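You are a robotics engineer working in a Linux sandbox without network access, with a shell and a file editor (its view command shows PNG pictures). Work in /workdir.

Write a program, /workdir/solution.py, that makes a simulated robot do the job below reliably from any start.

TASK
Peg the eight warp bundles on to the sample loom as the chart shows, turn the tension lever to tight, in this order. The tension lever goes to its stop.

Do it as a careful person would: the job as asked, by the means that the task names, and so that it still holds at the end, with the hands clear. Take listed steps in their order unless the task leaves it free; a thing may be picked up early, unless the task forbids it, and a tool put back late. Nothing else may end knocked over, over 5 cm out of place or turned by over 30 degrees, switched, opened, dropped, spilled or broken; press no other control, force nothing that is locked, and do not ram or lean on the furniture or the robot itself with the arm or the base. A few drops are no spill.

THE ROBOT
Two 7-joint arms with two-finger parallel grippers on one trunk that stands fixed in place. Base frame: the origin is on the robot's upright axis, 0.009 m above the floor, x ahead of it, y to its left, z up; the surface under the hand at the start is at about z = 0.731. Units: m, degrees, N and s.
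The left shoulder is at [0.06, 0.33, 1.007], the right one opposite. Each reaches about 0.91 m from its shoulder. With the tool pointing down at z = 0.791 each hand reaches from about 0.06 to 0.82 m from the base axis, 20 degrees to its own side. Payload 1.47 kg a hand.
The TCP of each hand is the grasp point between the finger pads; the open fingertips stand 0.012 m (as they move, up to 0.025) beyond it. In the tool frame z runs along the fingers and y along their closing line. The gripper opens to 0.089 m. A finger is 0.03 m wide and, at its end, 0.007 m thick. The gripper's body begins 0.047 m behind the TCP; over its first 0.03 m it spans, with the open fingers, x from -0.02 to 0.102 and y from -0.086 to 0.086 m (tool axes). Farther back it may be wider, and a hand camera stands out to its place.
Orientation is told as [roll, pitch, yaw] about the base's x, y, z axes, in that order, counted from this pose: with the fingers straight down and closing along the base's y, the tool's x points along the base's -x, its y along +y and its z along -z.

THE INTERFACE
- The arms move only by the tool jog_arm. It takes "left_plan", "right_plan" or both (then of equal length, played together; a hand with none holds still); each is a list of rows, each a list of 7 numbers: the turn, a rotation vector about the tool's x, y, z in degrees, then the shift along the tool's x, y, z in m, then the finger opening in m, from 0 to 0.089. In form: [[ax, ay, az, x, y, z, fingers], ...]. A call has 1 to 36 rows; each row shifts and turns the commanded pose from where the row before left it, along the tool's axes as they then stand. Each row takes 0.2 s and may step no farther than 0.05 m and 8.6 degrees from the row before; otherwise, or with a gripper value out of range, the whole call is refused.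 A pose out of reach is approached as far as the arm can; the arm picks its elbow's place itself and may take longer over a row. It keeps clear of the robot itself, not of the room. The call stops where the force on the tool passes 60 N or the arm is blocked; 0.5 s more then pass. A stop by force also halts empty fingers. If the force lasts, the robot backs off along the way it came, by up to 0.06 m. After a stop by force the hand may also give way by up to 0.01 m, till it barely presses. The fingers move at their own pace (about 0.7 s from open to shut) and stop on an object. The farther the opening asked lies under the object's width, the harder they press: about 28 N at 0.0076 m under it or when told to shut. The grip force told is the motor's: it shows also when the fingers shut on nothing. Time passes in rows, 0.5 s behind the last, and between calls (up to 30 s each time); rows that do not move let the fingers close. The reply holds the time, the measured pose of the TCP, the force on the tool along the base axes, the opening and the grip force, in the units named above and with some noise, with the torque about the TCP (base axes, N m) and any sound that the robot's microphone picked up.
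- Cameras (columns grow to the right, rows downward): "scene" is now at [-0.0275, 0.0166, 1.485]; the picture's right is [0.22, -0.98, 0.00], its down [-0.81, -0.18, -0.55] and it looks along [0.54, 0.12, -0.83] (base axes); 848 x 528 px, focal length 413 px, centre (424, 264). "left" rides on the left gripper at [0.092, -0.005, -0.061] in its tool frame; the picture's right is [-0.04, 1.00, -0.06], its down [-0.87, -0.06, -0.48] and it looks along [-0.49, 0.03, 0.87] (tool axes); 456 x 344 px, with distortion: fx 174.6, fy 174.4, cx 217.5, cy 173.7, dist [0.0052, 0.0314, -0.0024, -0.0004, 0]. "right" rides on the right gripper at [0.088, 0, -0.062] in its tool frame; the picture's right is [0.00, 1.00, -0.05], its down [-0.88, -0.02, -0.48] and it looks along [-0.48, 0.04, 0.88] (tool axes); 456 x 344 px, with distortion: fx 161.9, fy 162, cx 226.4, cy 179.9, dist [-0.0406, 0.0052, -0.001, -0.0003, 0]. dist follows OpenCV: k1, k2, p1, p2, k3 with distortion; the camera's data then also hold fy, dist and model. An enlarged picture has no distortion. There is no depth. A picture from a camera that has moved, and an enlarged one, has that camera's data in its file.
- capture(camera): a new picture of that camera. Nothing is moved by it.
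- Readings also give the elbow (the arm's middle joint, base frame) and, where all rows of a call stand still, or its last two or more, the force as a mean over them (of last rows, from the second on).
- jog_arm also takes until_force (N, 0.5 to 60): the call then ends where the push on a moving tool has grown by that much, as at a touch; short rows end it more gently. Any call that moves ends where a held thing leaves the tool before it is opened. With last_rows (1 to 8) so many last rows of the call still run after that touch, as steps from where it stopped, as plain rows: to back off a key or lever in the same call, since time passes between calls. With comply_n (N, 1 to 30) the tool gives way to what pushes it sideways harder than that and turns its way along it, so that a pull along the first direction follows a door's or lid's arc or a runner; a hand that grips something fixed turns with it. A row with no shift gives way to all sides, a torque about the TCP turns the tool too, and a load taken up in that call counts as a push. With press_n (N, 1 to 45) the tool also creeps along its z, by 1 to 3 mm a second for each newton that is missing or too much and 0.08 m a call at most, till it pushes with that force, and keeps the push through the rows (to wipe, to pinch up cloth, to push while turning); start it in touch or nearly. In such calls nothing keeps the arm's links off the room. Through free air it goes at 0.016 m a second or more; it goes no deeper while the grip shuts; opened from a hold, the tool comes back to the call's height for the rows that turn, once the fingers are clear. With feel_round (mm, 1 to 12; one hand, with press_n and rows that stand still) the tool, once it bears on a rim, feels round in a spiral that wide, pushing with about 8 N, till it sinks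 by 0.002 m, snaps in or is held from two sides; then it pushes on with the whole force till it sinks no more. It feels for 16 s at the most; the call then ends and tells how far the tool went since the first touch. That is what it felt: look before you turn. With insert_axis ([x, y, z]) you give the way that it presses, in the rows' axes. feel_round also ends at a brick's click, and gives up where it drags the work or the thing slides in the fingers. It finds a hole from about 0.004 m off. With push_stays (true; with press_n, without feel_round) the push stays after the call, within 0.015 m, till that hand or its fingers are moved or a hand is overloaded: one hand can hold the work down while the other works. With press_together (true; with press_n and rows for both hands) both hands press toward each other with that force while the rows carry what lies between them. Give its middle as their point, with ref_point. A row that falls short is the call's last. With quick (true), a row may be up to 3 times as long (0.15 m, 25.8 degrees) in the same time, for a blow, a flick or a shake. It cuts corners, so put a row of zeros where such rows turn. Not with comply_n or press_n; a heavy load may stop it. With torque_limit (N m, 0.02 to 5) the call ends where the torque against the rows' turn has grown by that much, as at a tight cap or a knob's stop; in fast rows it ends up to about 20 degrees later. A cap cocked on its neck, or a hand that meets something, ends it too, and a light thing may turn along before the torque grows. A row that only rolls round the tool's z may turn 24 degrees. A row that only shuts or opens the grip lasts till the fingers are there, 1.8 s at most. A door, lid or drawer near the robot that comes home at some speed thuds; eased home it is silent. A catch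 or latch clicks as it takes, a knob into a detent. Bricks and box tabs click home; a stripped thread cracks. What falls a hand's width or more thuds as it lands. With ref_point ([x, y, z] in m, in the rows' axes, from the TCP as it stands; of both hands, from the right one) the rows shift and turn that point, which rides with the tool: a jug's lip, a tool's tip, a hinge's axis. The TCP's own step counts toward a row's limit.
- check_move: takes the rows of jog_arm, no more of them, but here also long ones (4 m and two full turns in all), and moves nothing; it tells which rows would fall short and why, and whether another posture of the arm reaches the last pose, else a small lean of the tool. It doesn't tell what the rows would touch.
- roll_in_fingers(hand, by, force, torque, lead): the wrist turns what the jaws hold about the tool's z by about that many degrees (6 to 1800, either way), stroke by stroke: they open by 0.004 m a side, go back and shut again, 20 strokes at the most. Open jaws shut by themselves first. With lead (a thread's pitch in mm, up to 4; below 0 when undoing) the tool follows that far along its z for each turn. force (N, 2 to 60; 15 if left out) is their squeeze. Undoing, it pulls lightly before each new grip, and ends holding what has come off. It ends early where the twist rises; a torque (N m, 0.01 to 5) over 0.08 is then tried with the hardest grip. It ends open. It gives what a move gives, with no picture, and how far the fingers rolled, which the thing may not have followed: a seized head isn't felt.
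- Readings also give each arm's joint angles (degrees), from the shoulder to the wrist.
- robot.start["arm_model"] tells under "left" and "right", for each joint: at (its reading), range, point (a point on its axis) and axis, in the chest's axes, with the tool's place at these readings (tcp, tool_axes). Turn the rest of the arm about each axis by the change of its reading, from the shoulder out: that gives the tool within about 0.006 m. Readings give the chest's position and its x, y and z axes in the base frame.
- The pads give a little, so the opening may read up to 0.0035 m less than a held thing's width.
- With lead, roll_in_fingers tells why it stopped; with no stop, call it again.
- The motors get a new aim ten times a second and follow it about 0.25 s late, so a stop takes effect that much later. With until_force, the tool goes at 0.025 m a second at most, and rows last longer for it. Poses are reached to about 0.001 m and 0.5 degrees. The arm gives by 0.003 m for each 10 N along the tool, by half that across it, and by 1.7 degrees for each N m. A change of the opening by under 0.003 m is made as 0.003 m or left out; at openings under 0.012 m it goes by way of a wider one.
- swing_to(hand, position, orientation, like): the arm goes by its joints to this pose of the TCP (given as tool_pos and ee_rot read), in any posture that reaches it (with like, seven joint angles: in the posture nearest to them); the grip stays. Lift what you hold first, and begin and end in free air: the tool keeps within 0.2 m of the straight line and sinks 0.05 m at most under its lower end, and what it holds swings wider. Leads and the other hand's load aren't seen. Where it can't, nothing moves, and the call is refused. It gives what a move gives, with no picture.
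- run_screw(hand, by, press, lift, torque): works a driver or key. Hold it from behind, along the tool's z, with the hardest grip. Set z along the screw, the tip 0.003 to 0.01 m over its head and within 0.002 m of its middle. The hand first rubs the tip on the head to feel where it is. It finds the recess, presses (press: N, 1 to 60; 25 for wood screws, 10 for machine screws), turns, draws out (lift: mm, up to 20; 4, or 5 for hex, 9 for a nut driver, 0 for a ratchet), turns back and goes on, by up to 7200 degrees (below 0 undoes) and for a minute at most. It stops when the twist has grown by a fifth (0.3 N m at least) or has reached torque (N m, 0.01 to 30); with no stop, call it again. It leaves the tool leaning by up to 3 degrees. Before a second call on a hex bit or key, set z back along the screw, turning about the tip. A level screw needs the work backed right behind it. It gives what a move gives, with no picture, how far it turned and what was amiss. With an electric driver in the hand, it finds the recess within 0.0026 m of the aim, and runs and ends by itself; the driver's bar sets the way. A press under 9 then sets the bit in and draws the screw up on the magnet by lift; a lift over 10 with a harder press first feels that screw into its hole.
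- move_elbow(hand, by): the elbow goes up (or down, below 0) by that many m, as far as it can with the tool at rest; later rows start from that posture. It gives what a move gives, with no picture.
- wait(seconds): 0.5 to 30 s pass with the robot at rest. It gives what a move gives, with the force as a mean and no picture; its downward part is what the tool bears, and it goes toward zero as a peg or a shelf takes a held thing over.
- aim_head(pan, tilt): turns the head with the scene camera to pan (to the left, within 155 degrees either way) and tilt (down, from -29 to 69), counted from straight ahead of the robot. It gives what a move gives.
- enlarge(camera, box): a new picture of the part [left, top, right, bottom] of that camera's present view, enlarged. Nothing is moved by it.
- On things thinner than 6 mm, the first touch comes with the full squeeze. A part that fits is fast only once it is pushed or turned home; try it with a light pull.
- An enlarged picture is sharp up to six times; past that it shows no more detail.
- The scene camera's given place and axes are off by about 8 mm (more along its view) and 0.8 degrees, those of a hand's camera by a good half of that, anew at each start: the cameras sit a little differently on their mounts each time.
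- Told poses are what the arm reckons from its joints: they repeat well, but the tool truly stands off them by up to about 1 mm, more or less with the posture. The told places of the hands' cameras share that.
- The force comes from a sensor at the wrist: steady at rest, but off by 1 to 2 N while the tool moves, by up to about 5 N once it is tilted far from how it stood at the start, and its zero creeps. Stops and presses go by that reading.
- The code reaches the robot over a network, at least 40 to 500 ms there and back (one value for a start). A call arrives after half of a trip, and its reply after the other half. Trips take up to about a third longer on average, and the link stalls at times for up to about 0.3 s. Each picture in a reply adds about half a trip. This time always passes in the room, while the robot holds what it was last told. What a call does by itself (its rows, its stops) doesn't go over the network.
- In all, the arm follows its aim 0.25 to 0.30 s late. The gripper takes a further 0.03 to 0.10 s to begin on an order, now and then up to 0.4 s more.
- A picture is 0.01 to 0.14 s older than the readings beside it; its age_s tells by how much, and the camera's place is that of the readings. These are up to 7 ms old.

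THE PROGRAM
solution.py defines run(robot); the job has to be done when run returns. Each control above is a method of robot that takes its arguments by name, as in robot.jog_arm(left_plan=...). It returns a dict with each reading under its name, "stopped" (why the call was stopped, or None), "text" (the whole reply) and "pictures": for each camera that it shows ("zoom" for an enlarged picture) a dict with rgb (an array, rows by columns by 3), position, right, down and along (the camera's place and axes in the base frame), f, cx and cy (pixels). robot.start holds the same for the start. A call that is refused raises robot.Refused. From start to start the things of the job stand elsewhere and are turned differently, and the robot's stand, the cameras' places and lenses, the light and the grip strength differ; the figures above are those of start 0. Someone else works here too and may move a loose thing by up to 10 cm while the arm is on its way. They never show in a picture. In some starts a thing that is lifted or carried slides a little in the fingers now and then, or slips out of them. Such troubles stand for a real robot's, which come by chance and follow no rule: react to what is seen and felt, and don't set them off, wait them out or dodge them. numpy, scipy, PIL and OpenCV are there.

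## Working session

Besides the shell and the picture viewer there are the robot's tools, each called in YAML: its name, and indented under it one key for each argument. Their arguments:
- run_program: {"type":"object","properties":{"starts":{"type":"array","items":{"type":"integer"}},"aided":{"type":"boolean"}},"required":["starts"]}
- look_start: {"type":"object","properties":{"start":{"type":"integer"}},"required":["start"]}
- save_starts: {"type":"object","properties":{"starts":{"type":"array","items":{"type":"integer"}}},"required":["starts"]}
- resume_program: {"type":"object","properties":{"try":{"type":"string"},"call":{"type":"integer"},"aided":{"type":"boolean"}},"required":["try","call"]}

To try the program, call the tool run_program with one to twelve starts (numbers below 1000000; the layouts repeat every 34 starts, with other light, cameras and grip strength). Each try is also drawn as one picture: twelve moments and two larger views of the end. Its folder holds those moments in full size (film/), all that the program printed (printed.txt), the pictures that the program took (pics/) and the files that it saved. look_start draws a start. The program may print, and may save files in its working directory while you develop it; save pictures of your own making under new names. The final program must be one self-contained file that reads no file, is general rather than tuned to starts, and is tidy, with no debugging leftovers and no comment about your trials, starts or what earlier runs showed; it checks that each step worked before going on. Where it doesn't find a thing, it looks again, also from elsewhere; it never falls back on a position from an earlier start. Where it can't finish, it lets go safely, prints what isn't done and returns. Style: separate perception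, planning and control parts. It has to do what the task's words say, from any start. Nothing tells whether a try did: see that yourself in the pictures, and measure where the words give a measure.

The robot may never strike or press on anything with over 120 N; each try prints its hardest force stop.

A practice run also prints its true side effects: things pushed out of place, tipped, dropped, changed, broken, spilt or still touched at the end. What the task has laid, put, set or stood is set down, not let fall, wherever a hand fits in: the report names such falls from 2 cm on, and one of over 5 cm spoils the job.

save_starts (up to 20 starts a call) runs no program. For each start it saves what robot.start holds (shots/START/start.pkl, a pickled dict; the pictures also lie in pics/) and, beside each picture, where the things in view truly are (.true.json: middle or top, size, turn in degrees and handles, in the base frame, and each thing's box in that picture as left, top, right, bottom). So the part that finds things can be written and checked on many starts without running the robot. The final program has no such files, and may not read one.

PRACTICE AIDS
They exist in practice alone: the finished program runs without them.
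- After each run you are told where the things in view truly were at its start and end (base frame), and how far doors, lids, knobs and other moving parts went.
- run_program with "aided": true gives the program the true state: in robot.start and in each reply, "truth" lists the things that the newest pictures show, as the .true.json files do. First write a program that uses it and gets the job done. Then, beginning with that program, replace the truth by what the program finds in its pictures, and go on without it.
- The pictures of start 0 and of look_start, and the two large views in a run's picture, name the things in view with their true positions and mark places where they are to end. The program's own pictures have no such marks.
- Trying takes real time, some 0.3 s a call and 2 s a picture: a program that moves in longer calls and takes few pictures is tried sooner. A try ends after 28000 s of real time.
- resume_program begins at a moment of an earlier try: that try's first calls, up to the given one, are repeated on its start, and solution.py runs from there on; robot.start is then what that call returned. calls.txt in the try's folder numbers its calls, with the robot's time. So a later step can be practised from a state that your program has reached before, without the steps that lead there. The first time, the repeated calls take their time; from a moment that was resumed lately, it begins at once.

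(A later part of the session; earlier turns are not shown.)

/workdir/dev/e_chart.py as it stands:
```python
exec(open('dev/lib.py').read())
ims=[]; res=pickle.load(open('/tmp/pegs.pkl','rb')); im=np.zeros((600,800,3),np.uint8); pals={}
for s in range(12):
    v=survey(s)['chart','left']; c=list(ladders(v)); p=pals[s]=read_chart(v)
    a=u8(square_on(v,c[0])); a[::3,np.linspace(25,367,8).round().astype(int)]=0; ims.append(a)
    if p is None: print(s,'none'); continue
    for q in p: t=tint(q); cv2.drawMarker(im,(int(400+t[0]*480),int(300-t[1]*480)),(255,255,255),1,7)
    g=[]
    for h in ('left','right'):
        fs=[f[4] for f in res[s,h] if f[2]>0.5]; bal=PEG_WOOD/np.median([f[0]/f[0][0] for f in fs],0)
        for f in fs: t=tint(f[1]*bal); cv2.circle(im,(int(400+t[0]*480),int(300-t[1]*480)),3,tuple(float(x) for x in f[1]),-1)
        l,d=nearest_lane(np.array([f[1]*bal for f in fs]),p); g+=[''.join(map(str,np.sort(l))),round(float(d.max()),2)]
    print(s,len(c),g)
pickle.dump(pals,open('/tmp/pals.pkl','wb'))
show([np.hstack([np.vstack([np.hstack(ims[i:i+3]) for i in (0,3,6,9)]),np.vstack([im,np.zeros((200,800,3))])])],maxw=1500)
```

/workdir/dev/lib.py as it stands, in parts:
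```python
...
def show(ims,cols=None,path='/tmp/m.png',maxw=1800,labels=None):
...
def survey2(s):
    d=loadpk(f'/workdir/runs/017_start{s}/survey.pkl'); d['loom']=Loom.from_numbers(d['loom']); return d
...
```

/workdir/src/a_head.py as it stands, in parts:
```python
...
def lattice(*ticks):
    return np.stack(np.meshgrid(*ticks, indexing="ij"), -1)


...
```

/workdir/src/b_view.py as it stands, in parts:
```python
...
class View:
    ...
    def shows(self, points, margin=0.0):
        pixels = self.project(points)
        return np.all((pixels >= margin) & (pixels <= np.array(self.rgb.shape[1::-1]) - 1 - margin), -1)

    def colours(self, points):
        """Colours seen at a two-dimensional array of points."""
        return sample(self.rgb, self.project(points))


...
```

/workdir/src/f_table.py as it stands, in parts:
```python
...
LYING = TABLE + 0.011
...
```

```bash
cd /workdir && cat src/e_chart.py src/f_table.py src/m_kin.py
```

```text
# ======================================================================================
# Perception: the chart and its colours
# ======================================================================================

PEG_WOOD = np.array([1.0, 0.85, 0.68])


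def tint(rgb):
    """Colour apart from brightness: the direction is the hue, the length grows with saturation."""
    red, green, blue = np.moveaxis(rgb / (np.sum(rgb, -1, keepdims=True) + 1e-6), -1, 0)
    chroma = np.stack([red - green, (red + green) / 2 - blue], -1)
    return chroma / np.sqrt(norm(chroma) + 0.1)[..., None]


def nearest_lane(rgb, palette):
    """The lane whose colour this is, and how far off it is."""
    gaps = norm(tint(rgb)[..., None, :] - tint(palette))
    return gaps.argmin(-1), gaps.min(-1)


def ladders(view):
    """Outlines of shapes on bright ground that enclose a row of large cells, as the chart's drawing does."""
    whiteness = blur(view.rgb, 0.5).min(-1)
    whiteness /= cv2.dilate(blur(whiteness, 1.5), disc(22)) + 1.0
    for level in np.arange(0.9, 0.5, -0.04):
        ink = cv2.dilate((whiteness < level).astype(np.uint8), disc(1))
        outlines, family = cv2.findContours(ink, cv2.RETR_CCOMP, cv2.CHAIN_APPROX_NONE)
        areas = np.array([cv2.contourArea(outline) for outline in outlines])
        for k in np.flatnonzero((areas > 0.015 * ink.size) & (areas < 0.8 * ink.size)):
            if np.sum((family[0, :, 3] == k) & (areas > 0.02 * areas[k])) >= LANES - 3:
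                yield outlines[k]


def square_on(view, outline):
    """The drawing between the outer corners of its two bars, seen from the front; None if it has no bars."""
    inside = cv2.drawContours(np.zeros(view.rgb.shape[:2], np.uint8), [outline], 0, 1, -1)
    tints = tint(blur(view.rgb, 0.6))
    rim = cv2.erode(inside, disc(3)) > cv2.erode(inside, disc(7))
    bars = cv2.morphologyEx(inside * (norm(tints - np.median(tints[rim], 0)) < 0.12), cv2.MORPH_OPEN, disc(1.5))
    if bars.sum() < 0.1 * inside.sum():
        return None
    corners = cv2.approxPolyN(cv2.findNonZero(bars).astype(np.float32), 4).reshape(-1, 2)
    rays = view.rays(corners)
    up, right, _ = ((rays - rays.mean(0)) @ axes_from(rays.mean(0), Z)).T
    clockwise = corners[np.argsort(np.arctan2(right, up) % (2 * np.pi))]
    matrix = cv2.getPerspectiveTransform(clockwise, np.float32([[400, 0], [400, 200], [0, 200], [0, 0]]))
    return cv2.warpPerspective(view.rgb, matrix, (400, 200))


def read_chart(view):
    """The colours of lanes 1 to 8 against the white of the paper; None if the chart is not in view."""
    for outline in ladders(view):
        drawing = square_on(view, outline)
        if drawing is None:
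            continue
        across = np.median(drawing[np.r_[48:64, 136:152]], 0)
        dots = ndimage.gaussian_filter1d(drawing[np.r_[29:37, 164:172]].mean((0, 2)), 4.0)
        stripes = max((np.linspace(first, last, LANES).round().astype(int)
                       for first in range(20, 37) for last in range(365, 382)), key=lambda columns: dots[columns].sum())
        paper = np.median(across[stripes[:, None] + np.arange(-18, -12)], 1)
        palette = np.median(across[stripes[:, None] + np.arange(-2, 3)], 1) / (paper + 1.0)
        is_plain = norm(tint(paper) - tint(paper).mean(0)).max() < 0.06
        is_dotted = np.all(dots[stripes] > 1.15 * dots[stripes - 18])
        if is_plain and is_dotted and min(norm(a - b) for a, b in itertools.combinations(tint(palette), 2)) > 0.1:
            return palette
    return None


# ======================================================================================
# Perception: the bundles on the table (all in the loom's frame)
# ======================================================================================

TABLE = -0.075
LYING = TABLE + 0.011
CELL = 0.001


def lying(peg):
    return [(peg.at(HEAD_FOOT)[2] - LYING) / 0.005, peg.axis[2] / 0.15]


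def peg_colours(view, peg):
    """The colours of the peg's head, band and pin, on the side that faces the eye."""
    frame = peg.facing(view.eye)
    angles = np.radians(np.linspace(-40, 40, 9))
    spokes = np.column_stack([np.cos(angles), np.sin(angles), 0 * angles])
    parts = ((PEG_RADIUS, HEAD_FOOT - 0.008, HEAD_FOOT - 0.002), (BAND_RADIUS, BAND - 0.0007, BAND + 0.0007),
             (PIN_RADIUS, 0.006, PIN_TIP - 0.003))
    return [np.median(view.colours(apply(frame, radius * spokes[:, None] + np.outer(np.linspace(first, last, 5), Z))),
                      (0, 1)) + 1.0 for radius, first, last in parts]


def peg_stencil(direction):
    """Weights that answer to a bright peg, pointing this way, on a darker ground."""
    ticks = np.arange(-34, 35) * CELL
    along, across = np.moveaxis(lattice(ticks, ticks) @ turn(Z, direction)[:2, :2], -1, 0)
    along, across = along + HEAD_FOOT, np.abs(across)
    stencil = np.zeros(along.shape, np.float32)
    for first, last, radius, beyond in ((HEAD_END, HEAD_FOOT, PEG_RADIUS, along < 0.0),
                                        (0.002, PIN_TIP, PIN_RADIUS, along > 0.003)):
        outside = np.maximum(np.maximum(first - along, along - last), across - radius)
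        body, halo = (outside < -0.001) & (outside > -0.005), (outside > 0.001) & (outside < 0.004) & beyond
        halo &= (across > radius) | (np.abs(along - BAND) > 0.01)
        stencil += body / body.sum() - halo / halo.sum()
    return stencil


def find_pegs(view, points):
    """The pegs lying within this lattice of points, best fitting first."""
    rgb = view.colours(points) + 8.0
    tone = np.log(np.minimum(rgb[..., 0], 1.25 * rgb[..., 1]))
    directions = np.arange(0, 360, 12)
    answers = []
    for direction in directions:
        stencil = peg_stencil(direction)
        mean, square = (cv2.filter2D(image, -1, np.abs(stencil) / 4) for image in (tone, tone ** 2))
        answers.append(cv2.filter2D(tone, -1, stencil / 4) / np.sqrt(np.maximum(square - mean ** 2, 0.0) + 0.1 ** 2))
    fits = []
    for i, j in peaks(np.max(answers, 0) * view.shows(points), 9, 0.42)[:40]:
        axis = turn(Z, directions[np.argmax([answer[i, j] for answer in answers])]) @ X
        guess = Peg(points[i, j] - HEAD_FOOT * axis, axis)
        fits.append(fit_peg([view], guess, lying) + (np.max(answers, 0)[i, j],))
    return fits
# ======================================================================================
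# Planning: the arms
# ======================================================================================

class Kinematics:
    """One arm's joints, in degrees."""

    def __init__(self, model, chest):
        self.at, self.limits = np.array(model["at"]), np.array(model["range"])
        self.points = apply(chest, model["point"])
        self.axes = unit(np.array(model["axis"]) @ chest[:3, :3].T)
        self.skews = np.array([np.cross(np.eye(3), axis) for axis in self.axes])
        tool_axes = Rotation.from_matrix(np.array(model["tool_axes"]).T).as_matrix()
        self.tool = chest @ pose_of(model["tcp"], tool_axes)
        self.shoulder = self.points[0]

    def forward(self, joints):
        """The tool's pose, and a point and the direction of each joint's axis."""
        moved, points, axes = np.eye(4), [], []
        for angle, point, axis, skew in zip(np.radians(joints - self.at), self.points, self.axes, self.skews):
            points.append(apply(moved, point))
            axes.append(moved[:3, :3] @ axis)
            turned = np.eye(3) + np.sin(angle) * skew + (1 - np.cos(angle)) * skew @ skew
            moved = moved @ pose_of(point - turned @ point, turned)
        return moved @ self.tool, np.array(points), np.array(axes)

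    def solve(self, goal, joints, free=np.ones(7)):
        """The posture nearest to `joints` that reaches the goal, limits aside; None if there is none."""
        for _ in range(50):
            tool, points, axes = self.forward(joints)
            error = np.r_[goal[:3, 3] - tool[:3, 3], 0.3 * np.radians(rotvec(goal[:3, :3] @ tool[:3, :3].T))]
            if norm(error) < 3e-4:
                return joints
            jacobian = np.vstack([np.cross(axes, tool[:3, 3] - points).T, 0.3 * axes.T]) * free
            step = np.degrees(jacobian.T @ np.linalg.solve(jacobian @ jacobian.T + 2e-4 * np.eye(6), error))
            joints = joints + step * min(1.0, 20.0 / np.abs(step).max())
        return None

    def spare(self, joints):
        """How far the posture is from the nearest joint limit."""
        return np.min([joints - self.limits[:, 0], self.limits[:, 1] - joints])

    def elbow_up(self, goal):
        """The posture with the elbow on top and the wrist bent the natural way; None if out of reach."""
        seed = np.array([0.0, 10.0, 0.0, 100.0, 0.0, 80.0, 0.0])
        facing = heading(self.forward(seed)[0][:3, 3] - self.shoulder)
        wrist = goal[:3, 3] - 0.25 * goal[:3, 2]
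        seed[0] = wrap(heading(wrist - self.shoulder) - facing) * np.sign(self.axes[0, 2])
        seeds = [seed + [0, 0, 0, 0, twist, 0, 0] for twist in range(-150, 151, 50)]
        seed = max(seeds, key=lambda joints: self.forward(joints)[0][:3, 2] @ goal[:3, 2])
        tool, _, axes = self.forward(seed)
        seed[6] = heading(tool[:3, :3].T @ goal[:3, 0]) * np.sign(axes[6] @ tool[:3, 2])
        joints = self.solve(goal, seed, free=np.array([1, 1, 0, 1, 1, 1, 1]))
        if joints is None:
            return None
        joints = wrap(joints)
        return joints if self.spare(joints) > 4.0 else None
```

```bash
cd /workdir && cat src/p_rig.py src/q_setup.py
```

```text
# ======================================================================================
# Control: moving and looking
# ======================================================================================

WIDE_OPEN = 0.089
MOST_ROWS = 36
SWING_ROWS = 5                     # as long as one swing of a peg on its cord
CLEAR_SIGHT = turn(Y, -19.0) @ Z   # in tool axes: where the hand camera sees past the fingers


class Trouble(Exception):
    """A step did not work."""


def pace(rows, steady):
    """The share of a move that is done after each of at least so many rows.

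    A steady move speeds up and slows down over one swing of a hanging peg, and so leaves it at rest.
    """
    count = int(rows) + 1
    speeds = np.convolve(np.ones(count + -count % SWING_ROWS), np.ones(SWING_ROWS)) if steady else np.ones(count)
    return np.cumsum(speeds) / speeds.sum()


class Hand:
    """One arm with its gripper and camera."""

    def __init__(self, rig, name):
        self.rig, self.name = rig, name
        self.side = 1.0 if name == "left" else -1.0
        start = rig.robot.start
        chest = pose_of(start["chest position"], np.array(start["chest axes"]).T)
        self.kinematics = Kinematics(start["arm_model"][name], chest)
        self.lens = start["pictures"][name]
        self.told_mount = inverse(self.pose) @ camera_pose(self.lens)
        self.correction = np.eye(4)
        self.balance = np.ones(3, np.float32)
        self.aim = self.pose
        self.opening = min(self.width, WIDE_OPEN)

    def reading(self, name):
        return np.array(self.rig.readings[f"{self.name}_{name}"], float)

    @property
    def pose(self):
        axes = Rotation.from_euler("xyz", self.reading("ee_rot"), degrees=True).as_matrix() @ FINGERS_DOWN
        return pose_of(self.reading("tool_pos"), axes)

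    @property
    def width(self):
        return float(self.reading("gripper_width"))

    @property
    def joints(self):
        return self.reading("joint angles")

    @property
    def mount(self):
        return self.told_mount @ self.correction

    @property
    def other(self):
        return self.rig.right if self is self.rig.left else self.rig.left

    def move(self, *poses, opening=None, **options):
        if opening is not None:
            self.opening = opening
        return self.rig.move({self: poses}, **options)

    def grip(self, opening):
        return self.move(self.aim, opening=opening)

    def posture(self, goal):
        joints = self.kinematics.elbow_up(goal)
        if joints is None:
            raise Trouble(f"the {self.name} hand cannot reach {np.round(goal[:3, 3], 2)}")
        return joints

    def swing(self, goal):
        """Go briskly through free air, and end with the elbow up."""
        joints, angles = self.posture(goal), roll_pitch_yaw(goal[:3, :3] @ FINGERS_DOWN.T)
        try:
            reply = self.rig.call("swing_to", hand=self.name, position=goal[:3, 3].tolist(),
                                  orientation=angles.tolist(), like=joints.tolist())
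        except Trouble:
            arrived = self.carry(goal)
        else:
            self.aim = goal
            arrived = self.arrived(reply)
        if not arrived:
            raise Trouble(f"the {self.name} arm was stopped on its way")

    def carry(self, goal):
        """Go straight and steadily, turning the way round that the wrist allows."""
        first, last = self.joints, self.posture(goal)

        def axes(share):
            return self.kinematics.forward(first + share * (last - first))[0][:3, :3]

        rough = [axes(share) for share in np.linspace(0.0, 1.0, 11)]
        sweep = 10 * max(norm(rotvec(a.T @ b)) for a, b in zip(rough, rough[1:]))
        ends = [pose_of(pose[:3, 3], modelled.T @ pose[:3, :3]) for pose, modelled in ((self.aim, rough[0]), (goal, rough[-1]))]
        track = []
        for share in pace(max(norm(goal[:3, 3] - self.aim[:3, 3]) / 0.035, sweep / 7.5), steady=True):
            rest = blend(*ends, share)
            track.append(pose_of(rest[:3, 3], axes(share) @ rest[:3, :3]))
        return self.move(*track)

    def arrived(self, reply, loaded=False):
        """Whether the tool is where it was sent; if not, later moves go on from where it is.

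        Under load the arm gives, and stands off its aim without having failed.
        """
        off = inverse(self.aim) @ self.pose
        astray = norm(off[:3, 3]) > 0.006 or norm(rotvec(off[:3, :3])) > 3.0
        if reply["stopped"] or astray and not loaded:
            self.aim = self.pose
            return False
        return True

    def bearing(self, target):
        return heading(target - self.kinematics.shoulder)

    def viewpoint(self, target, distance, yaw, tilt=0.0, toward=0.0):
        """The tool pose that shows the target from this distance, looking down but for a tilt toward a heading."""
        axes = turn(turn(Z, toward) @ Y, -tilt) @ turn(Z, yaw) @ turn(Y, 19.0) @ FINGERS_DOWN
        return pose_of(target - axes @ (self.mount[:3, 3] + distance * CLEAR_SIGHT), axes)

    def box_round(self, points):
        """The part of the camera's own picture that holds these points."""
        lens = self.lens
        local = apply(inverse(self.pose @ self.mount), np.reshape(points, (-1, 3)))
        flat = np.clip(local[:, :2] / np.maximum(local[:, 2:], 1e-3), -1.7, 1.7)
        squared = np.minimum(norm(flat) ** 2, 2.0)[:, None]
        k1, k2 = lens.get("dist", [0.0, 0.0])[:2]
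        pixels = lens["f"] * flat * (1 + k1 * squared + k2 * squared ** 2) + [lens["cx"], lens["cy"]]
        size = np.array(lens["rgb"].shape[1::-1])
        low = np.clip(pixels.min(0), 0, size - 40)
        return np.r_[low, np.clip(pixels.max(0), low + 40, size)]

    def enlarge(self, box):
        picture = self.rig.call("enlarge", camera=self.name, box=[int(round(b)) for b in box])["pictures"]["zoom"]
        view = view_of(picture)
        return View(view.rgb * self.balance, view.pose @ self.correction, view.f, view.centre)

    def look(self, points, margin=0.0):
        """An enlarged picture of these points and a margin round them."""
        around = np.reshape(points, (-1, 1, 3)) + margin * np.vstack([np.eye(3), -np.eye(3)])
        return self.enlarge(self.box_round(around))

    def look_sharply(self, points):
        """A picture of these points, put together from enlargements of its quarters."""
        left, top, right, bottom = box = self.box_round(points)
        x, y = (left + right) / 2, (top + bottom) / 2
        return stitch(self.enlarge(box), [self.enlarge([a, c, b, d]) for a, b in ((left, x + 2), (x - 2, right))
                                          for c, d in ((top, y + 2), (y - 2, bottom))])


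class Rig:
    """The robot with its two hands and its latest readings."""

    def __init__(self, robot):
        self.robot = robot
        self.readings = robot.start
        self.left, self.right = self.hands = Hand(self, "left"), Hand(self, "right")

    def call(self, control, **arguments):
        try:
            reply = getattr(self.robot, control)(**arguments)
        except self.robot.Refused as refusal:
            raise Trouble(f"{control} was refused: {refusal}") from refusal
        if "left_tool_pos" in reply:
            self.readings = reply
        return reply

    def wait(self, seconds):
        return self.call("wait", seconds=seconds)

    def move(self, paths, step=0.045, swivel=8.0, steady=False, loaded=False, **options):
        """Take the hands through their poses together, in rows of at most this step and swivel.

        Returns whether all arrived.
        """
        tracks = {hand: [hand.aim] for hand in paths}
        for goals in zip(*paths.values()):
            legs = [(track, track[-1], goal) for track, goal in zip(tracks.values(), goals)]
            ways = [inverse(origin) @ goal for _, origin, goal in legs]
            rows = max(max(norm(way[:3, 3]) / step, norm(rotvec(way[:3, :3])) / swivel) for way in ways)
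            for track, origin, goal in legs:
                track += [blend(origin, goal, share) for share in pace(rows, steady)]
        for first in range(0, len(next(iter(tracks.values()))) - 1, MOST_ROWS):
            plans = {}
            for hand, track in tracks.items():
                part = track[first:first + MOST_ROWS + 1]
                ways = [inverse(a) @ b for a, b in zip(part, part[1:])]
                plans[f"{hand.name}_plan"] = [np.r_[rotvec(w[:3, :3]), w[:3, 3], hand.opening].tolist() for w in ways]
            reply = self.call("jog_arm", **plans, **options)
            for hand, track in tracks.items():
                hand.aim = track[:first + MOST_ROWS + 1][-1]
            if not all([hand.arrived(reply, loaded) for hand in tracks]):
                return False
        return True


# ======================================================================================
# Control: getting to know the workplace
# ======================================================================================

def park(hand):
    goal = pose_of([0.42, 0.04 + 0.40 * hand.side, 1.10], turn(Z, -60.0 * hand.side) @ FINGERS_DOWN)
    if not np.allclose(hand.aim, goal):
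        hand.swing(goal)


def locate_loom(rig):
    park(rig.right)
    for x, y, distance, tilt in ((0.5, 0.08, 0.40, 0), (0.5, 0.08, 0.33, 20), (0.5, -0.1, 0.38, 10),
                                 (0.5, 0.26, 0.38, 10), (0.62, 0.08, 0.38, 25)):
        middle = np.array([x, y, ROUGH_BAR_HEIGHT])
        rig.left.swing(rig.left.viewpoint(middle, distance, -80.0, tilt))
        loom = find_loom(rig.left.look(middle, 0.27), middle)
        if loom is not None:
            return loom
    raise Trouble("the loom was not found")


def measure_loom(rig, loom):
    """Sight the holes from many sides, which also tells how each camera sits on its hand."""
    middle = loom.holes.mean((0, 1))
    sightings, miss = {hand: [] for hand in rig.hands}, np.inf
    for hand in rig.hands:
        park(hand.other)
        for distance, yaw, tilt, sway in ((0.25, 35, 30, 0), (0.22, 70, 35, -60), (0.34, 100, 25, 0), (0.22, 130, 30, 70),
                                          (0.21, 185, 0, 0), (0.25, 110, 10, 0), (0.28, 60, 15, -30), (0.23, 90, 20, 30)):
            bearing = hand.bearing(middle)
            goal = hand.viewpoint(middle, distance, bearing - hand.side * yaw, tilt, bearing + hand.side * sway)
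            if len(sightings[hand]) == 5 or hand.kinematics.elbow_up(goal) is None:
                continue
            hand.swing(goal)
            view = hand.look(loom.holes, 0.025)
            found = sight_holes(view, loom)
            if len(found) >= 6:
                sightings[hand].append((view.seen_from(view.pose @ inverse(hand.correction)), found))
                loom, corrections, miss = adjust(loom, sightings)
                for camera, correction in corrections.items():
                    camera.correction = correction
    if miss > 0.001 or min(map(len, sightings.values())) < 3:
        raise Trouble("the loom's holes could not be measured")
    return loom


def study_chart(hand, loom):
    """The colours of the lanes, from the chart that stands behind the loom."""
    for y, distance, tilt, yaw in ((0.32, 0.42, 50, 70), (0.36, 0.46, 58, 90), (0.22, 0.42, 45, 60),
                                   (0.0, 0.50, 55, 70), (-0.25, 0.55, 60, 70)):
        target = loom.point(0.40, y, 0.04)
        goal = hand.viewpoint(target, distance, hand.bearing(target) - hand.side * yaw, tilt, hand.bearing(target))
        if hand.kinematics.elbow_up(goal) is None:
            continue
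        hand.swing(goal)
        wide = hand.look(target, 0.3)
        for outline in list(ladders(wide))[::3]:
            palette = read_chart(hand.look(wide.eye + distance * wide.rays(outline), 0.03))
            if palette is not None:
                return palette
    raise Trouble("the chart could not be read")
```

```bash
cd /workdir && cat dev/lib.py dev/t_util.py
```

```text
import glob, pickle, sys, os, time, json
for _f in sorted(glob.glob('/workdir/src/[a-z]_*.py')): exec(compile(open(_f).read(), _f, 'exec'))
from PIL import Image
np.set_printoptions(precision=4, suppress=True, linewidth=200)
def unpk(o):
    if isinstance(o,dict) and o.get('view')==1: return View(o['rgb'].astype(np.float32),o['pose'],o['f'],o['centre'])
    if isinstance(o,list): return [unpk(x) for x in o]
    if isinstance(o,dict): return {k:unpk(x) for k,x in o.items()}
    return o
def loadpk(p): return unpk(pickle.load(open(p,'rb')))
def u8(a):
    a=np.clip(a,0,255).astype(np.uint8)
    return np.ascontiguousarray(np.repeat(a[...,None],3,2) if a.ndim==2 else a)
def show(ims,cols=None,path='/tmp/m.png',maxw=1800,labels=None):
    ims=[u8(i) for i in ims]; cols=cols or len(ims)
    h=max(i.shape[0] for i in ims); w=max(i.shape[1] for i in ims)
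    W=np.zeros((h*((len(ims)+cols-1)//cols),w*cols,3),np.uint8)
    for k,i in enumerate(ims):
        if labels: cv2.putText(i,str(labels[k]),(2,14),0,0.5,(255,255,0),1)
        W[(k//cols)*h:(k//cols)*h+i.shape[0],(k%cols)*w:(k%cols)*w+i.shape[1]]=i
    im=Image.fromarray(W)
    if im.width>maxw: im=im.resize((maxw,int(im.height*maxw/im.width)),Image.LANCZOS)
    im.save(path)
def pic(path):
    d=json.load(open(path[:-4]+'.json')); d['rgb']=np.array(Image.open(path).convert('RGB')); return view_of(d)
def survey(s):
    """Survey of dev start s with corrected camera poses."""
    new=s in (4,6,7,8,10); d=loadpk(f'/workdir/runs/{"009" if new else "008"}_start{s}/survey.pkl')
    def fix(o,c):
        if isinstance(o,View): o.pose=o.pose@c
        elif isinstance(o,list): [fix(x,c) for x in o]
    for k,v in d.items():
        if isinstance(k,tuple) and k[1] in ('left','right') and not new: fix(v,d['corr'][k[1]])
    for h in d['sight']: fix(d['sight'][h],d['corr'][h])
    d['loom']=Loom.from_numbers(d['loom']); return d
def plane(v,frame,ax,const,r0,r1,res=0.0005,grid=0.02):
    """Rectify on a plane of the frame; ax=(vertical axis, horizontal axis)."""
    a=np.arange(r0[1],r0[0],-res); b=np.arange(r1[0],r1[1],res); P=np.full((len(a),len(b),3),const,float)
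    P[...,ax[0]]=a[:,None]; P[...,ax[1]]=b[None,:]; W=apply(frame,P); im=u8(v.colours(W)*v.shows(W)[...,None])
    for g in np.arange(-1,1,grid):
        i=int(round((r0[1]-g)/res)); j=int(round((g-r1[0])/res))
        if 0<=i<len(a): im[i,::4]=(0,255,255); cv2.putText(im,str(round(g*1000)),(0,i),0,0.35,(255,255,0),1)
        if 0<=j<len(b): im[::4,j]=(0,255,255); cv2.putText(im,str(round(g*1000)),(j,10),0,0.35,(255,255,0),1)
    return im
def drawpeg(v,pegs,size=450,margin=0.012,inner=True):
    pegs=pegs if isinstance(pegs,list) else [pegs]
    px=v.project(pegs[0].ends); c=px.mean(0); r=(0.026+margin)*v.f/((pegs[0].seat-v.eye)@v.pose[:3,2]); k=size/(2*r)
    M=np.array([[k,0,size/2-k*c[0]],[0,k,size/2-k*c[1]]]); im=u8(cv2.warpAffine(v.rgb,M,(size,size),flags=cv2.INTER_CUBIC))
    for p,col in zip(pegs,[(0,255,0),(255,0,0),(0,128,255)]*9):
        for q in v.project(peg_edges(p,v.eye,inner)[0])@M[:,:2].T+M[:,2]: cv2.circle(im,tuple(int(x) for x in np.clip(np.round(q*4),-9999,9999)),4,col,-1,cv2.LINE_AA,2)
    return im
def survey2(s):
    d=loadpk(f'/workdir/runs/017_start{s}/survey.pkl'); d['loom']=Loom.from_numbers(d['loom']); return d
DEV=[0,1,2,3,5,6,7,8,9,10,11]
np.set_printoptions(precision=4, suppress=True, linewidth=200)
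import pickle, time
def pk(o):
    if isinstance(o,View): return dict(view=1,rgb=np.clip(o.rgb,0,255).astype(np.uint8),pose=o.pose,f=o.f,centre=o.centre)
    if isinstance(o,(list,tuple)): return [pk(x) for x in o]
    if isinstance(o,dict): return {k:pk(x) for k,x in o.items()}
    return o
def dump(name,o): pickle.dump(pk(o),open(name+'.pkl','wb'))
def wheel(s,elev,roll):
    e=np.radians(elev)
    return axes_from([0,-s*np.cos(e),np.sin(e)],[0,s*np.sin(e),np.cos(e)])@turn(Z,s*roll)
def calib0(rig):
    rig.left.correction=pose_of([0,0.0044,0.0041],Rotation.from_rotvec([-0.2,-0.12,-0.05],degrees=True).as_matrix())
    rig.right.correction=pose_of([-0.0057,0.002,-0.0061],Rotation.from_rotvec([-0.05,0.24,0.19],degrees=True).as_matrix())
    return Loom.from_numbers(np.array([0.4236,0.1719,0.8053,0.007,0.03,0.2297]))
def st(h,tag=''): print(tag,h.name,h.rig.readings['t'],h.pose[:3,3],'w',h.width,'F',h.reading('force'),'q',h.joints.round().astype(int),h.rig.readings['stopped'] or '',[l for l in h.rig.readings['text'].split('\n') if 'sound' in l or 'hear' in l])
def hang_guesses(p): return [Peg(p,Z)]+[Peg(p,turn(Z,a)@turn(X,14)@Z) for a in range(0,360,45)]
HELD=Peg(np.array([-0.0105,0,0.039]),turn(Y,-20)@Z)
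def inhand(p): return [p.at(HEAD_MIDDLE)[1]/0.001,p.axis[1]/0.03]
def catch(h,P,out):
    s=h.side; rig=h.rig
    for k in range(8):
        vs=[h.look(P,0.05) for _ in range(3)]
        fs=[seek_peg(v,hang_guesses(P),0.035) for v in vs]
        sw=max(a[0].gap(b[0]) for a in fs for b in fs); print('swing',round(sw*1000,1),[round(f[1],2) for f in fs],fs[0][0])
        if sw<0.006: break
        rig.wait(8)
    peg=fs[-1][0]; out.append((vs[-1],peg.seat,peg.axis))
    def grasp(peg):
        elev=np.clip(heading([-s*peg.axis[1],peg.axis[2]])-20,58,80); ax=wheel(s,elev,-180)
        return pose_of(peg.at(HEAD_MIDDLE)-ax@HELD.at(HEAD_MIDDLE),ax)
    g=grasp(peg); pre=g@pose_of(-0.04*Z)
    h.move(pre,opening=0.06); st(h,'pre')
    v=h.look(peg.ends,0.02); p2,sc=seek_peg(v,[peg],0.015); print('below',p2,sc); out.append((v,p2.seat,p2.axis))
    p3,sc=fit_peg([v,vs[-1]],p2); print('both',p3,sc)
    h.move(grasp(p3)); h.grip(0); st(h,'caught')
    return inspect(h,out)
def inspect(h,out):
    T=h.pose; v=h.look(HELD.moved(T).ends,0.015)
    p,sc=seek_peg(v.seen_from(inverse(T)@v.pose),[Peg(HELD.at(HEAD_MIDDLE)-HEAD_MIDDLE*a,a) for a in [turn(Y,t)@HELD.axis for t in (0,-12,12)]],0.012,inhand)
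    print('held',h.name,p,round(sc,2)); q=p.moved(T); out.append((v,q.seat,q.axis)); return p
def resumed(robot,s,openings=(0,0)):
    class P:
        start=pickle.load(open(f'/workdir/shots/{s}/start.pkl','rb'))
        def __getattr__(self,n): return getattr(robot,n)
    rig=Rig(P()); rig.wait(0.5)
    for h,o in zip(rig.hands,openings): h.aim=h.pose; h.opening=h.width if o is None else o
    return rig
```

```bash
cd /workdir && for f in dev/t_catch.py dev/t_insp.py dev/t_ins.py dev/t_lever.py dev/t_survey2.py dev/e_pegs.py dev/k_station.py dev/sh_out.py dev/mont.py; do echo "#### $f"; cat $f; done; ls runs; ls runs/017_start0; cat shots/0/*.true.json 2>/dev/null | head -50; ls shots/0 shots/0/pics
```

```text
#### dev/t_catch.py
def run(robot):
    rig=Rig(robot); L,R=rig.hands; loom=calib0(rig); out=[]
    try:
        g=pose_of([0.5950,0.5376,0.7649],turn(Z,101.5)@FINGERS_DOWN)
        R.swing(pose_of([0.5,-0.09,1.24],wheel(-1,0,-180)))
        L.swing(shifted(g,0.1*Z))
        L.move(shifted(g,0.01*Z),opening=0.028); L.move(g,step=0.004); L.grip(0); st(L)
        L.move(shifted(g,0.18*Z),step=0.03)
        L.move(shifted(g,0.30*Z),step=0.005)
        L.move(pose_of([0.5,0.25,1.25],wheel(1,-70,0)),step=0.03,swivel=6,steady=True); st(L)
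        L.move(pose_of([0.5,0.02,1.47],wheel(1,0,0)),step=0.03,swivel=6,steady=True); st(L)
        pr=catch(R,np.array([0.5,0,1.25]),out)
        nl=np.array([0.011,0,0.021]); nr=pr.at(BAND)
        C=np.array([0.5,0,1.36]); pl=[];prr=[]
        for k in range(0,7):
            a=np.pi*k/6; o=np.array([0,np.sin(a)*0.08,np.cos(a)*0.105])
            al=wheel(1,0,-180*k/6); ar=wheel(-1,70*(1-k/6),-180)
            pl.append(pose_of(C+o-al@nl,al)); prr.append(pose_of(C-o-ar@nr,ar))
        print(rig.move({L:pl,R:prr})); st(L); st(R)
        inspect(R,out)
        L.move(shifted(L.aim,-0.018*Z)); st(L)
        L.grip(0.03); rig.wait(1); L.move(L.aim@pose_of(-0.07*Z),opening=0.06); st(L)
        pl=catch(L,np.array([0.5,0,1.235]),out)
        st(L); st(R)
    finally: dump('out',out)
#### dev/t_insp.py
def run(robot):
    print(robot.start.keys())
    rig=resumed(robot,0); L,R=rig.hands; loom=calib0(rig); out=[]
    try:
        at=lambda p,ax: pose_of(np.array(p)-ax@HELD.at(BAND),ax)
        print(rig.move({L:[at([0.5,0.06,1.24],wheel(1,10,-150)),at([0.5,0.07,1.24],wheel(1,-10,-30)),at([0.5,0.045,1.22],wheel(1,-10,0))],
                        R:[at([0.5,-0.06,1.38],wheel(-1,0,-120)),at([0.5,-0.07,1.24],wheel(-1,-10,-20)),at([0.5,-0.045,1.22],wheel(-1,-10,0))]})); st(L); st(R)
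        pegs={}
        for h in rig.hands:
            T=h.pose; inspect(h,out); v0=out[-1][0]
            v=h.other.look(HELD.moved(T).ends,0.015); loc=lambda v:v.seen_from(inverse(T)@v.pose)
            p,sc=seek_peg(loc(v),[HELD],0.012,inhand); print('other',p,sc); q=p.moved(T); out.append((v,q.seat,q.axis))
            p,sc=fit_peg([loc(v),loc(v0)],p,inhand); print('both',p,sc); q=p.moved(T); out.append((v,q.seat,q.axis)); out.append((v0,q.seat,q.axis))
            pegs[h]=p
        def over(h,hole,dz):
            p=pegs[h]; ax=wheel(h.side,-70,0); a=ax@p.axis; ax=turn(np.cross(a,-Z),angle_between(a,-Z))@ax
            return pose_of(hole+dz*Z-ax@p.at(PIN_TIP),ax)
        H={L:loom.holes[APRON,7],R:loom.holes[BACK,7]}; mid=(H[L]+H[R])/2
        print(rig.move({h:[pose_of(over(h,mid+0.75*(H[h]-mid),0.3)[:3,3]+h.side*0.04*Y,wheel(h.side,-30,0)),over(h,mid+0.85*(H[h]-mid),0.15),over(h,mid+0.95*(H[h]-mid),0.08)] for h in rig.hands})); st(L); st(R)
        for f in (0.98,1.0,1.02,1.04,1.06):
            rig.move({h:[over(h,mid+f*(H[h]-mid),0.08)] for h in rig.hands}); rig.wait(0.5); print(f,L.reading('force'),R.reading('force'))
            if abs(L.reading('force')[0]-R.reading('force')[0])>6: break
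        out+=[L.enlarge([0,0,456,344]),R.enlarge([0,0,456,344])]
    finally: dump('out',out)
#### dev/t_ins.py
def run(robot):
    rig=resumed(robot,0); L,R=rig.hands; loom=calib0(rig); out=[]
    try:
        pegs={L:Peg(np.array([-0.0106,0.0003,0.0382]),unit([-0.3534,0.01,0.9352])),R:Peg(np.array([-0.0113,0.0003,0.0419]),unit([-0.3235,0.01,0.9458]))}
        def over(h,hole,dz):
            p=pegs[h]; ax=wheel(h.side,-70,0); a=ax@p.axis; ax=turn(np.cross(a,-Z),angle_between(a,-Z))@ax
            return pose_of(hole+dz*Z-ax@p.at(PIN_TIP),ax)
        H={L:loom.holes[APRON,7],R:loom.holes[BACK,7]}
        rig.move({h:[over(h,H[h],0.035)] for h in rig.hands})
        for h in rig.hands:
            v=h.look([H[h],*pegs[h].moved(h.pose).ends],0.012); c=centre_hole(v,H[h]); print(h.name,None if c is None else (c-H[h])*1000); q=pegs[h].moved(h.pose); out.append((v,q.seat,q.axis))
            if c is not None: H[h]=c
        rig.move({h:[over(h,H[h],0.003)] for h in rig.hands},step=0.015)
        def rep(h,t): print(t,h.name,rig.readings['t'],((pegs[h].moved(h.pose).at(PIN_TIP)-H[h])*1000).round(1),h.reading('force'),h.reading('torque'),h.width,rig.readings['stopped'],[l for l in rig.readings['text'].split('\n') if not l.startswith(('left_','right_','chest','head','t:'))])
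        for h in rig.hands:
            for dz in (-0.003,-0.007,-0.010,-0.012,-0.014,-0.016,-0.018,-0.021):
                ok=h.move(over(h,H[h],dz),step=0.002,until_force=30); rep(h,dz)
            h.move(over(h,H[h],-0.014)); rep(h,'back')
            h.move(over(h,H[h],-0.012)); rep(h,'pull')
            q=pegs[h].moved(h.pose); out.append((h.look(q.ends,0.012),q.seat,q.axis))
        for h in rig.hands: h.opening=0.028
        rig.move({h:[h.aim] for h in rig.hands})
        rig.move({h:[shifted(h.aim,0.06*Z)] for h in rig.hands},step=0.02)
        for h in rig.hands:
            g=Peg(H[h],-Z); v=h.look(g.ends,0.015); q,sc=fit_peg([v],g); print((q.seat-H[h])*1000,q.axis,sc); out.append((v,g.seat,g.axis))
        out+=[L.enlarge([0,0,456,344]),R.enlarge([0,0,456,344])]
    finally: dump('out',out)
#### dev/t_lever.py
def run(robot):
    rig=resumed(robot,0,(None,None)); L,R=rig.hands; loom=calib0(rig); out=[]
    try:
        rig.move({h:[shifted(h.aim,0.1*Z)] for h in rig.hands})
        L.swing(pose_of([0.42,0.45,1.06],turn(Z,-60)@FINGERS_DOWN))
        piv=np.array([-0.046,-0.157,-0.018])
        def at(a): return loom.frame@pose_of(piv,turn(Y,a))@pose_of(0.082*Z,FINGERS_DOWN)
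        R.swing(at(35)@pose_of(-0.08*Z)); out.append(R.look(loom.point(-0.02,-0.15,0.02),0.07))
        R.move(at(35),opening=0.04,step=0.015); R.grip(0); st(R)
        f0=R.reading('force')
        for a in range(30,-90,-5):
            R.move(at(a),loaded=True); f=R.reading('force'); p=loom.local(R.pose[:3,3])-piv
            print(a,round(heading([p[2],p[0]]),1),round(norm(p)*1000,1),(f@R.pose[:3,:3]).round(1),rig.readings.get('heard'))
            if abs((f@R.pose[:3,:3])[0])>20: break
        R.move(R.pose,loaded=True); R.grip(0.04); R.move(R.aim@pose_of(-0.06*Z)); out.append(R.look(loom.point(-0.02,-0.15,0.02),0.09))
        t=loom.point(0,-0.12,0); R.swing(R.viewpoint(t,0.3,loom.yaw+90,30,loom.yaw+90)); out.append(R.look(t,0.15))
    finally: dump('out',out)
#### dev/t_survey2.py
def run(robot):
    rig=Rig(robot); L,R=rig.hands; out={}
    try:
        loom=measure_loom(rig,locate_loom(rig)); out['loom']=loom.numbers(); out['corr']={h.name:h.correction for h in rig.hands}
        out['palette']=study_chart(L,loom)
        for name,h,y,half,d in (('left',L,0.35,0.27,0.44),('right',R,-0.35,0.27,0.44),('middle',L,0.0,0.22,0.42)):
            if name=='middle':
                t=loom.point(-0.03,-0.157,0.03); R.swing(R.viewpoint(t,0.24,loom.yaw+90,40,loom.yaw+90)); out['lever']=R.look(t,0.075).within(loom.frame); park(R)
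            h.swing(h.viewpoint(loom.point(0.12,y,LYING),d,loom.yaw-h.side*90))
            out[name]=h.look_sharply([loom.point(x,y+dy,LYING) for x in (-0.14,0.40) for dy in (-half,half)]).within(loom.frame)
    finally: dump('survey',out)
#### dev/e_pegs.py
exec(open('/workdir/dev/lib.py').read())
res={}
for s in range(12):
    d=survey(s); lo=d['loom']
    for h,sg in (('left',1),('right',-1)):
        t=d['side',h,0]; v=stitch(t[0],t[1:]); v=v.seen_from(inverse(lo.frame)@v.pose)
        P=lattice(np.arange(-0.12,0.38,CELL),sg*0.33+np.arange(-0.25,0.25,CELL),[LYING])[:,:,0]
        t0=time.time(); fits=find_pegs(v,P); fits.sort(key=lambda f:-f[1]); keep=[]
        for f in fits:
            if all(norm(f[0].at(HEAD_FOOT)-k[0].at(HEAD_FOOT))>0.011 for k in keep): keep.append(f)
        print(s,h,len(fits),round(time.time()-t0,1),' '.join(f'{f[1]:.2f}/{f[2]:.2f}' for f in keep[:11]))
        res[s,h]=[(f[0].seat,f[0].axis,f[1],f[2],peg_colours(v,f[0]),drawpeg(v,f[0],150,0.005,False)) for f in keep]
pickle.dump(res,open('/tmp/pegs.pkl','wb'))
#### dev/k_station.py
exec(open('/workdir/dev/lib.py').read()); exec(open('/workdir/dev/t_util.py').read())
S=pickle.load(open('/workdir/shots/0/start.pkl','rb')); chest=pose_of(S['chest position'],np.array(S['chest axes']).T)
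K={s:Kinematics(S['arm_model'][n],chest) for s,n in ((1,'left'),(-1,'right'))}
def sim(s,poses,q=None):
    k=K[s]; q=k.elbow_up(poses[0]) if q is None else q
    if q is None: return -99,None,0
    worst=99; low=9
    for a,b in zip(poses,poses[1:]):
        for t in np.linspace(0.2,1,5):
            q=k.solve(blend(a,b,t),q)
            if q is None: return -99,None,0
            worst=min(worst,k.spare(q),abs(q[3])-10); low=min(low,k.forward(q)[1][5,2])
    return worst,q,low
at=lambda p,ax: pose_of(np.array(p)-ax@HELD.at(BAND),ax)
if __name__=='__main__':
    print(K[1].limits.T, norm(K[1].points[5]-K[1].tool[:3,3]))
    for top in (1.49,1.53):
      for psi in (0,-15):
        print('top',top,'psi',psi)
        for x in (0.45,0.52,0.59):
            row=[]
            for y in (0,-0.1,-0.18,-0.26):
                F=pose_of([x,y,top],turn(Z,psi)); r=[]
                for s in (1,-1):
                    w,q,low=sim(s,[F@p for p in [at([0,s*0.07,-0.24],wheel(s,0,-180)),at([0,s*0.01,-0.28],wheel(s,78,-180)),at([0,0,-0.24],wheel(s,78,-180)),at([0,s*0.08,-0.12],wheel(s,35,-180)),at([0,0,0],wheel(s,0,-180)),at([0,s*.07,-.2],wheel(s,0,-90)),at([0,s*.045,-0.27],wheel(s,-10,0))]])
                    r.append(round(w))
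                row.append((*r,round(float(low),2)))
            print(x,row)
    for x in (0.31,0.39,0.47):
        for y in (-0.11,-0.05,0.0,0.05,0.15,0.28):
            r=[]
            for s in (1,-1):
                for dx in (0,0.23):
                    w=[]
                    for yaw in (-8,8):
                        g=at([x+dx,y,0.815],turn(Z,yaw)@wheel(s,-70,0)); w.append(sim(s,[shifted(g,0.15*Z),g])[0])
                    r.append(round(min(w)))
            print(x,y,'Lapron/Rback',r[0],r[3],' Lback/Rapron',r[1],r[2])
#### dev/sh_out.py
import sys
exec(open('/workdir/dev/lib.py').read())
if os.path.exists('/tmp/m.png'): os.remove('/tmp/m.png')
d=loadpk(sorted(glob.glob('/workdir/runs/*/out.pkl'))[-1] if len(sys.argv)<2 else sys.argv[1])
show([drawpeg(o[0],Peg(o[1],o[2]),400) if isinstance(o,list) else o.rgb for o in d],4)
#### dev/mont.py
#!/usr/bin/env python3
import sys
from PIL import Image, ImageDraw
# usage: mont.py out cols scale files...
out, cols, sc = sys.argv[1], int(sys.argv[2]), float(sys.argv[3])
fs = sys.argv[4:]
ims=[Image.open(f).convert('RGB') for f in fs]
ims=[i.resize((int(i.width*sc),int(i.height*sc)),Image.LANCZOS) for i in ims]
w=max(i.width for i in ims);h=max(i.height for i in ims)
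W=Image.new('RGB',(w*cols,h*((len(ims)+cols-1)//cols)))
for k,(i,f) in enumerate(zip(ims,fs)):
    ImageDraw.Draw(i).text((3,3),f.split('/')[-1],fill=(255,255,0))
    W.paste(i,((k%cols)*w,(k//cols)*h))
W.save(out)
002_start1
003_start0
004_start0
005_start0
006_start0
007_start0
007_start1
008_start0
008_start1
008_start10
008_start11
008_start2
008_start3
008_start4
008_start5
008_start6
008_start7
008_start8
008_start9
009_start10
009_start4
009_start6
009_start7
009_start8
010_start0
011_start0
012_start0
013_start0
014_start0
015_start0
016_start0
017_start0
017_start1
017_start10
017_start11
017_start2
017_start3
017_start4
017_start5
017_start6
017_start7
017_start8
017_start9
calls.txt
film
film.png
pics
printed.txt
solution.py
survey.pkl
shots/0:
pics
start.pkl

shots/0/pics:
000_left.json
000_left.png
000_left.true.json
000_right.json
000_right.png
000_right.true.json
000_scene.json
000_scene.png
000_scene.true.json
```

View /workdir/start0/pics/000_scene.png

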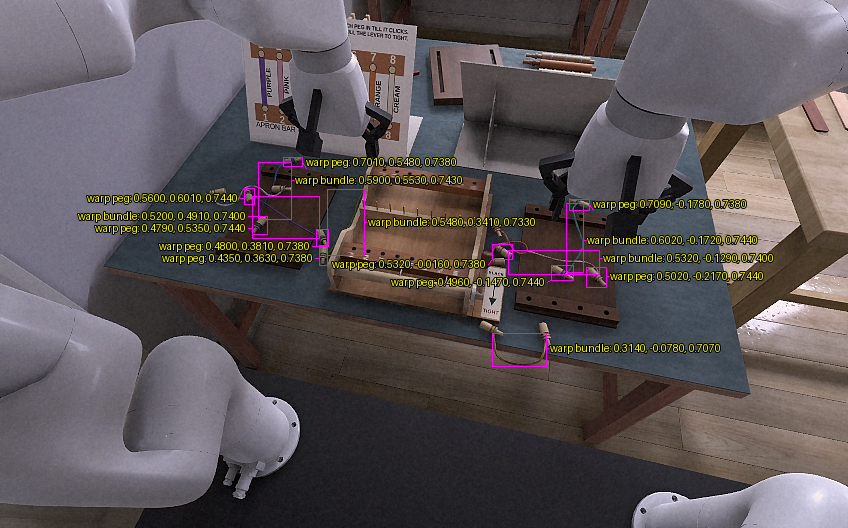

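```bash
cd /workdir && cat > dev/e_mosaic.py <<'E'
import sys
exec(open('/workdir/dev/lib.py').read())
def mosaic(d,res=0.001,z=LYING):
    P=lattice(np.arange(0.42,-0.16,-res),np.arange(0.64,-0.64,-res),[z])[:,:,0]
    im=np.zeros(P.shape)
    for n,m in (('left',P[...,1]>0.2),('right',P[...,1]<-0.2),('middle',np.abs(P[...,1])<=0.2)):
        v=d[n]; im[m]=(v.colours(P)*v.shows(P)[...,None])[m]
    return im
if __name__=='__main__':
    ss=[int(a) for a in sys.argv[1:]]
    show([mosaic(survey2(s),0.00075) for s in ss],1,labels=ss)
E
rm -f /tmp/m.png; python3 dev/e_mosaic.py 0 1
```

```text
(no output)
```

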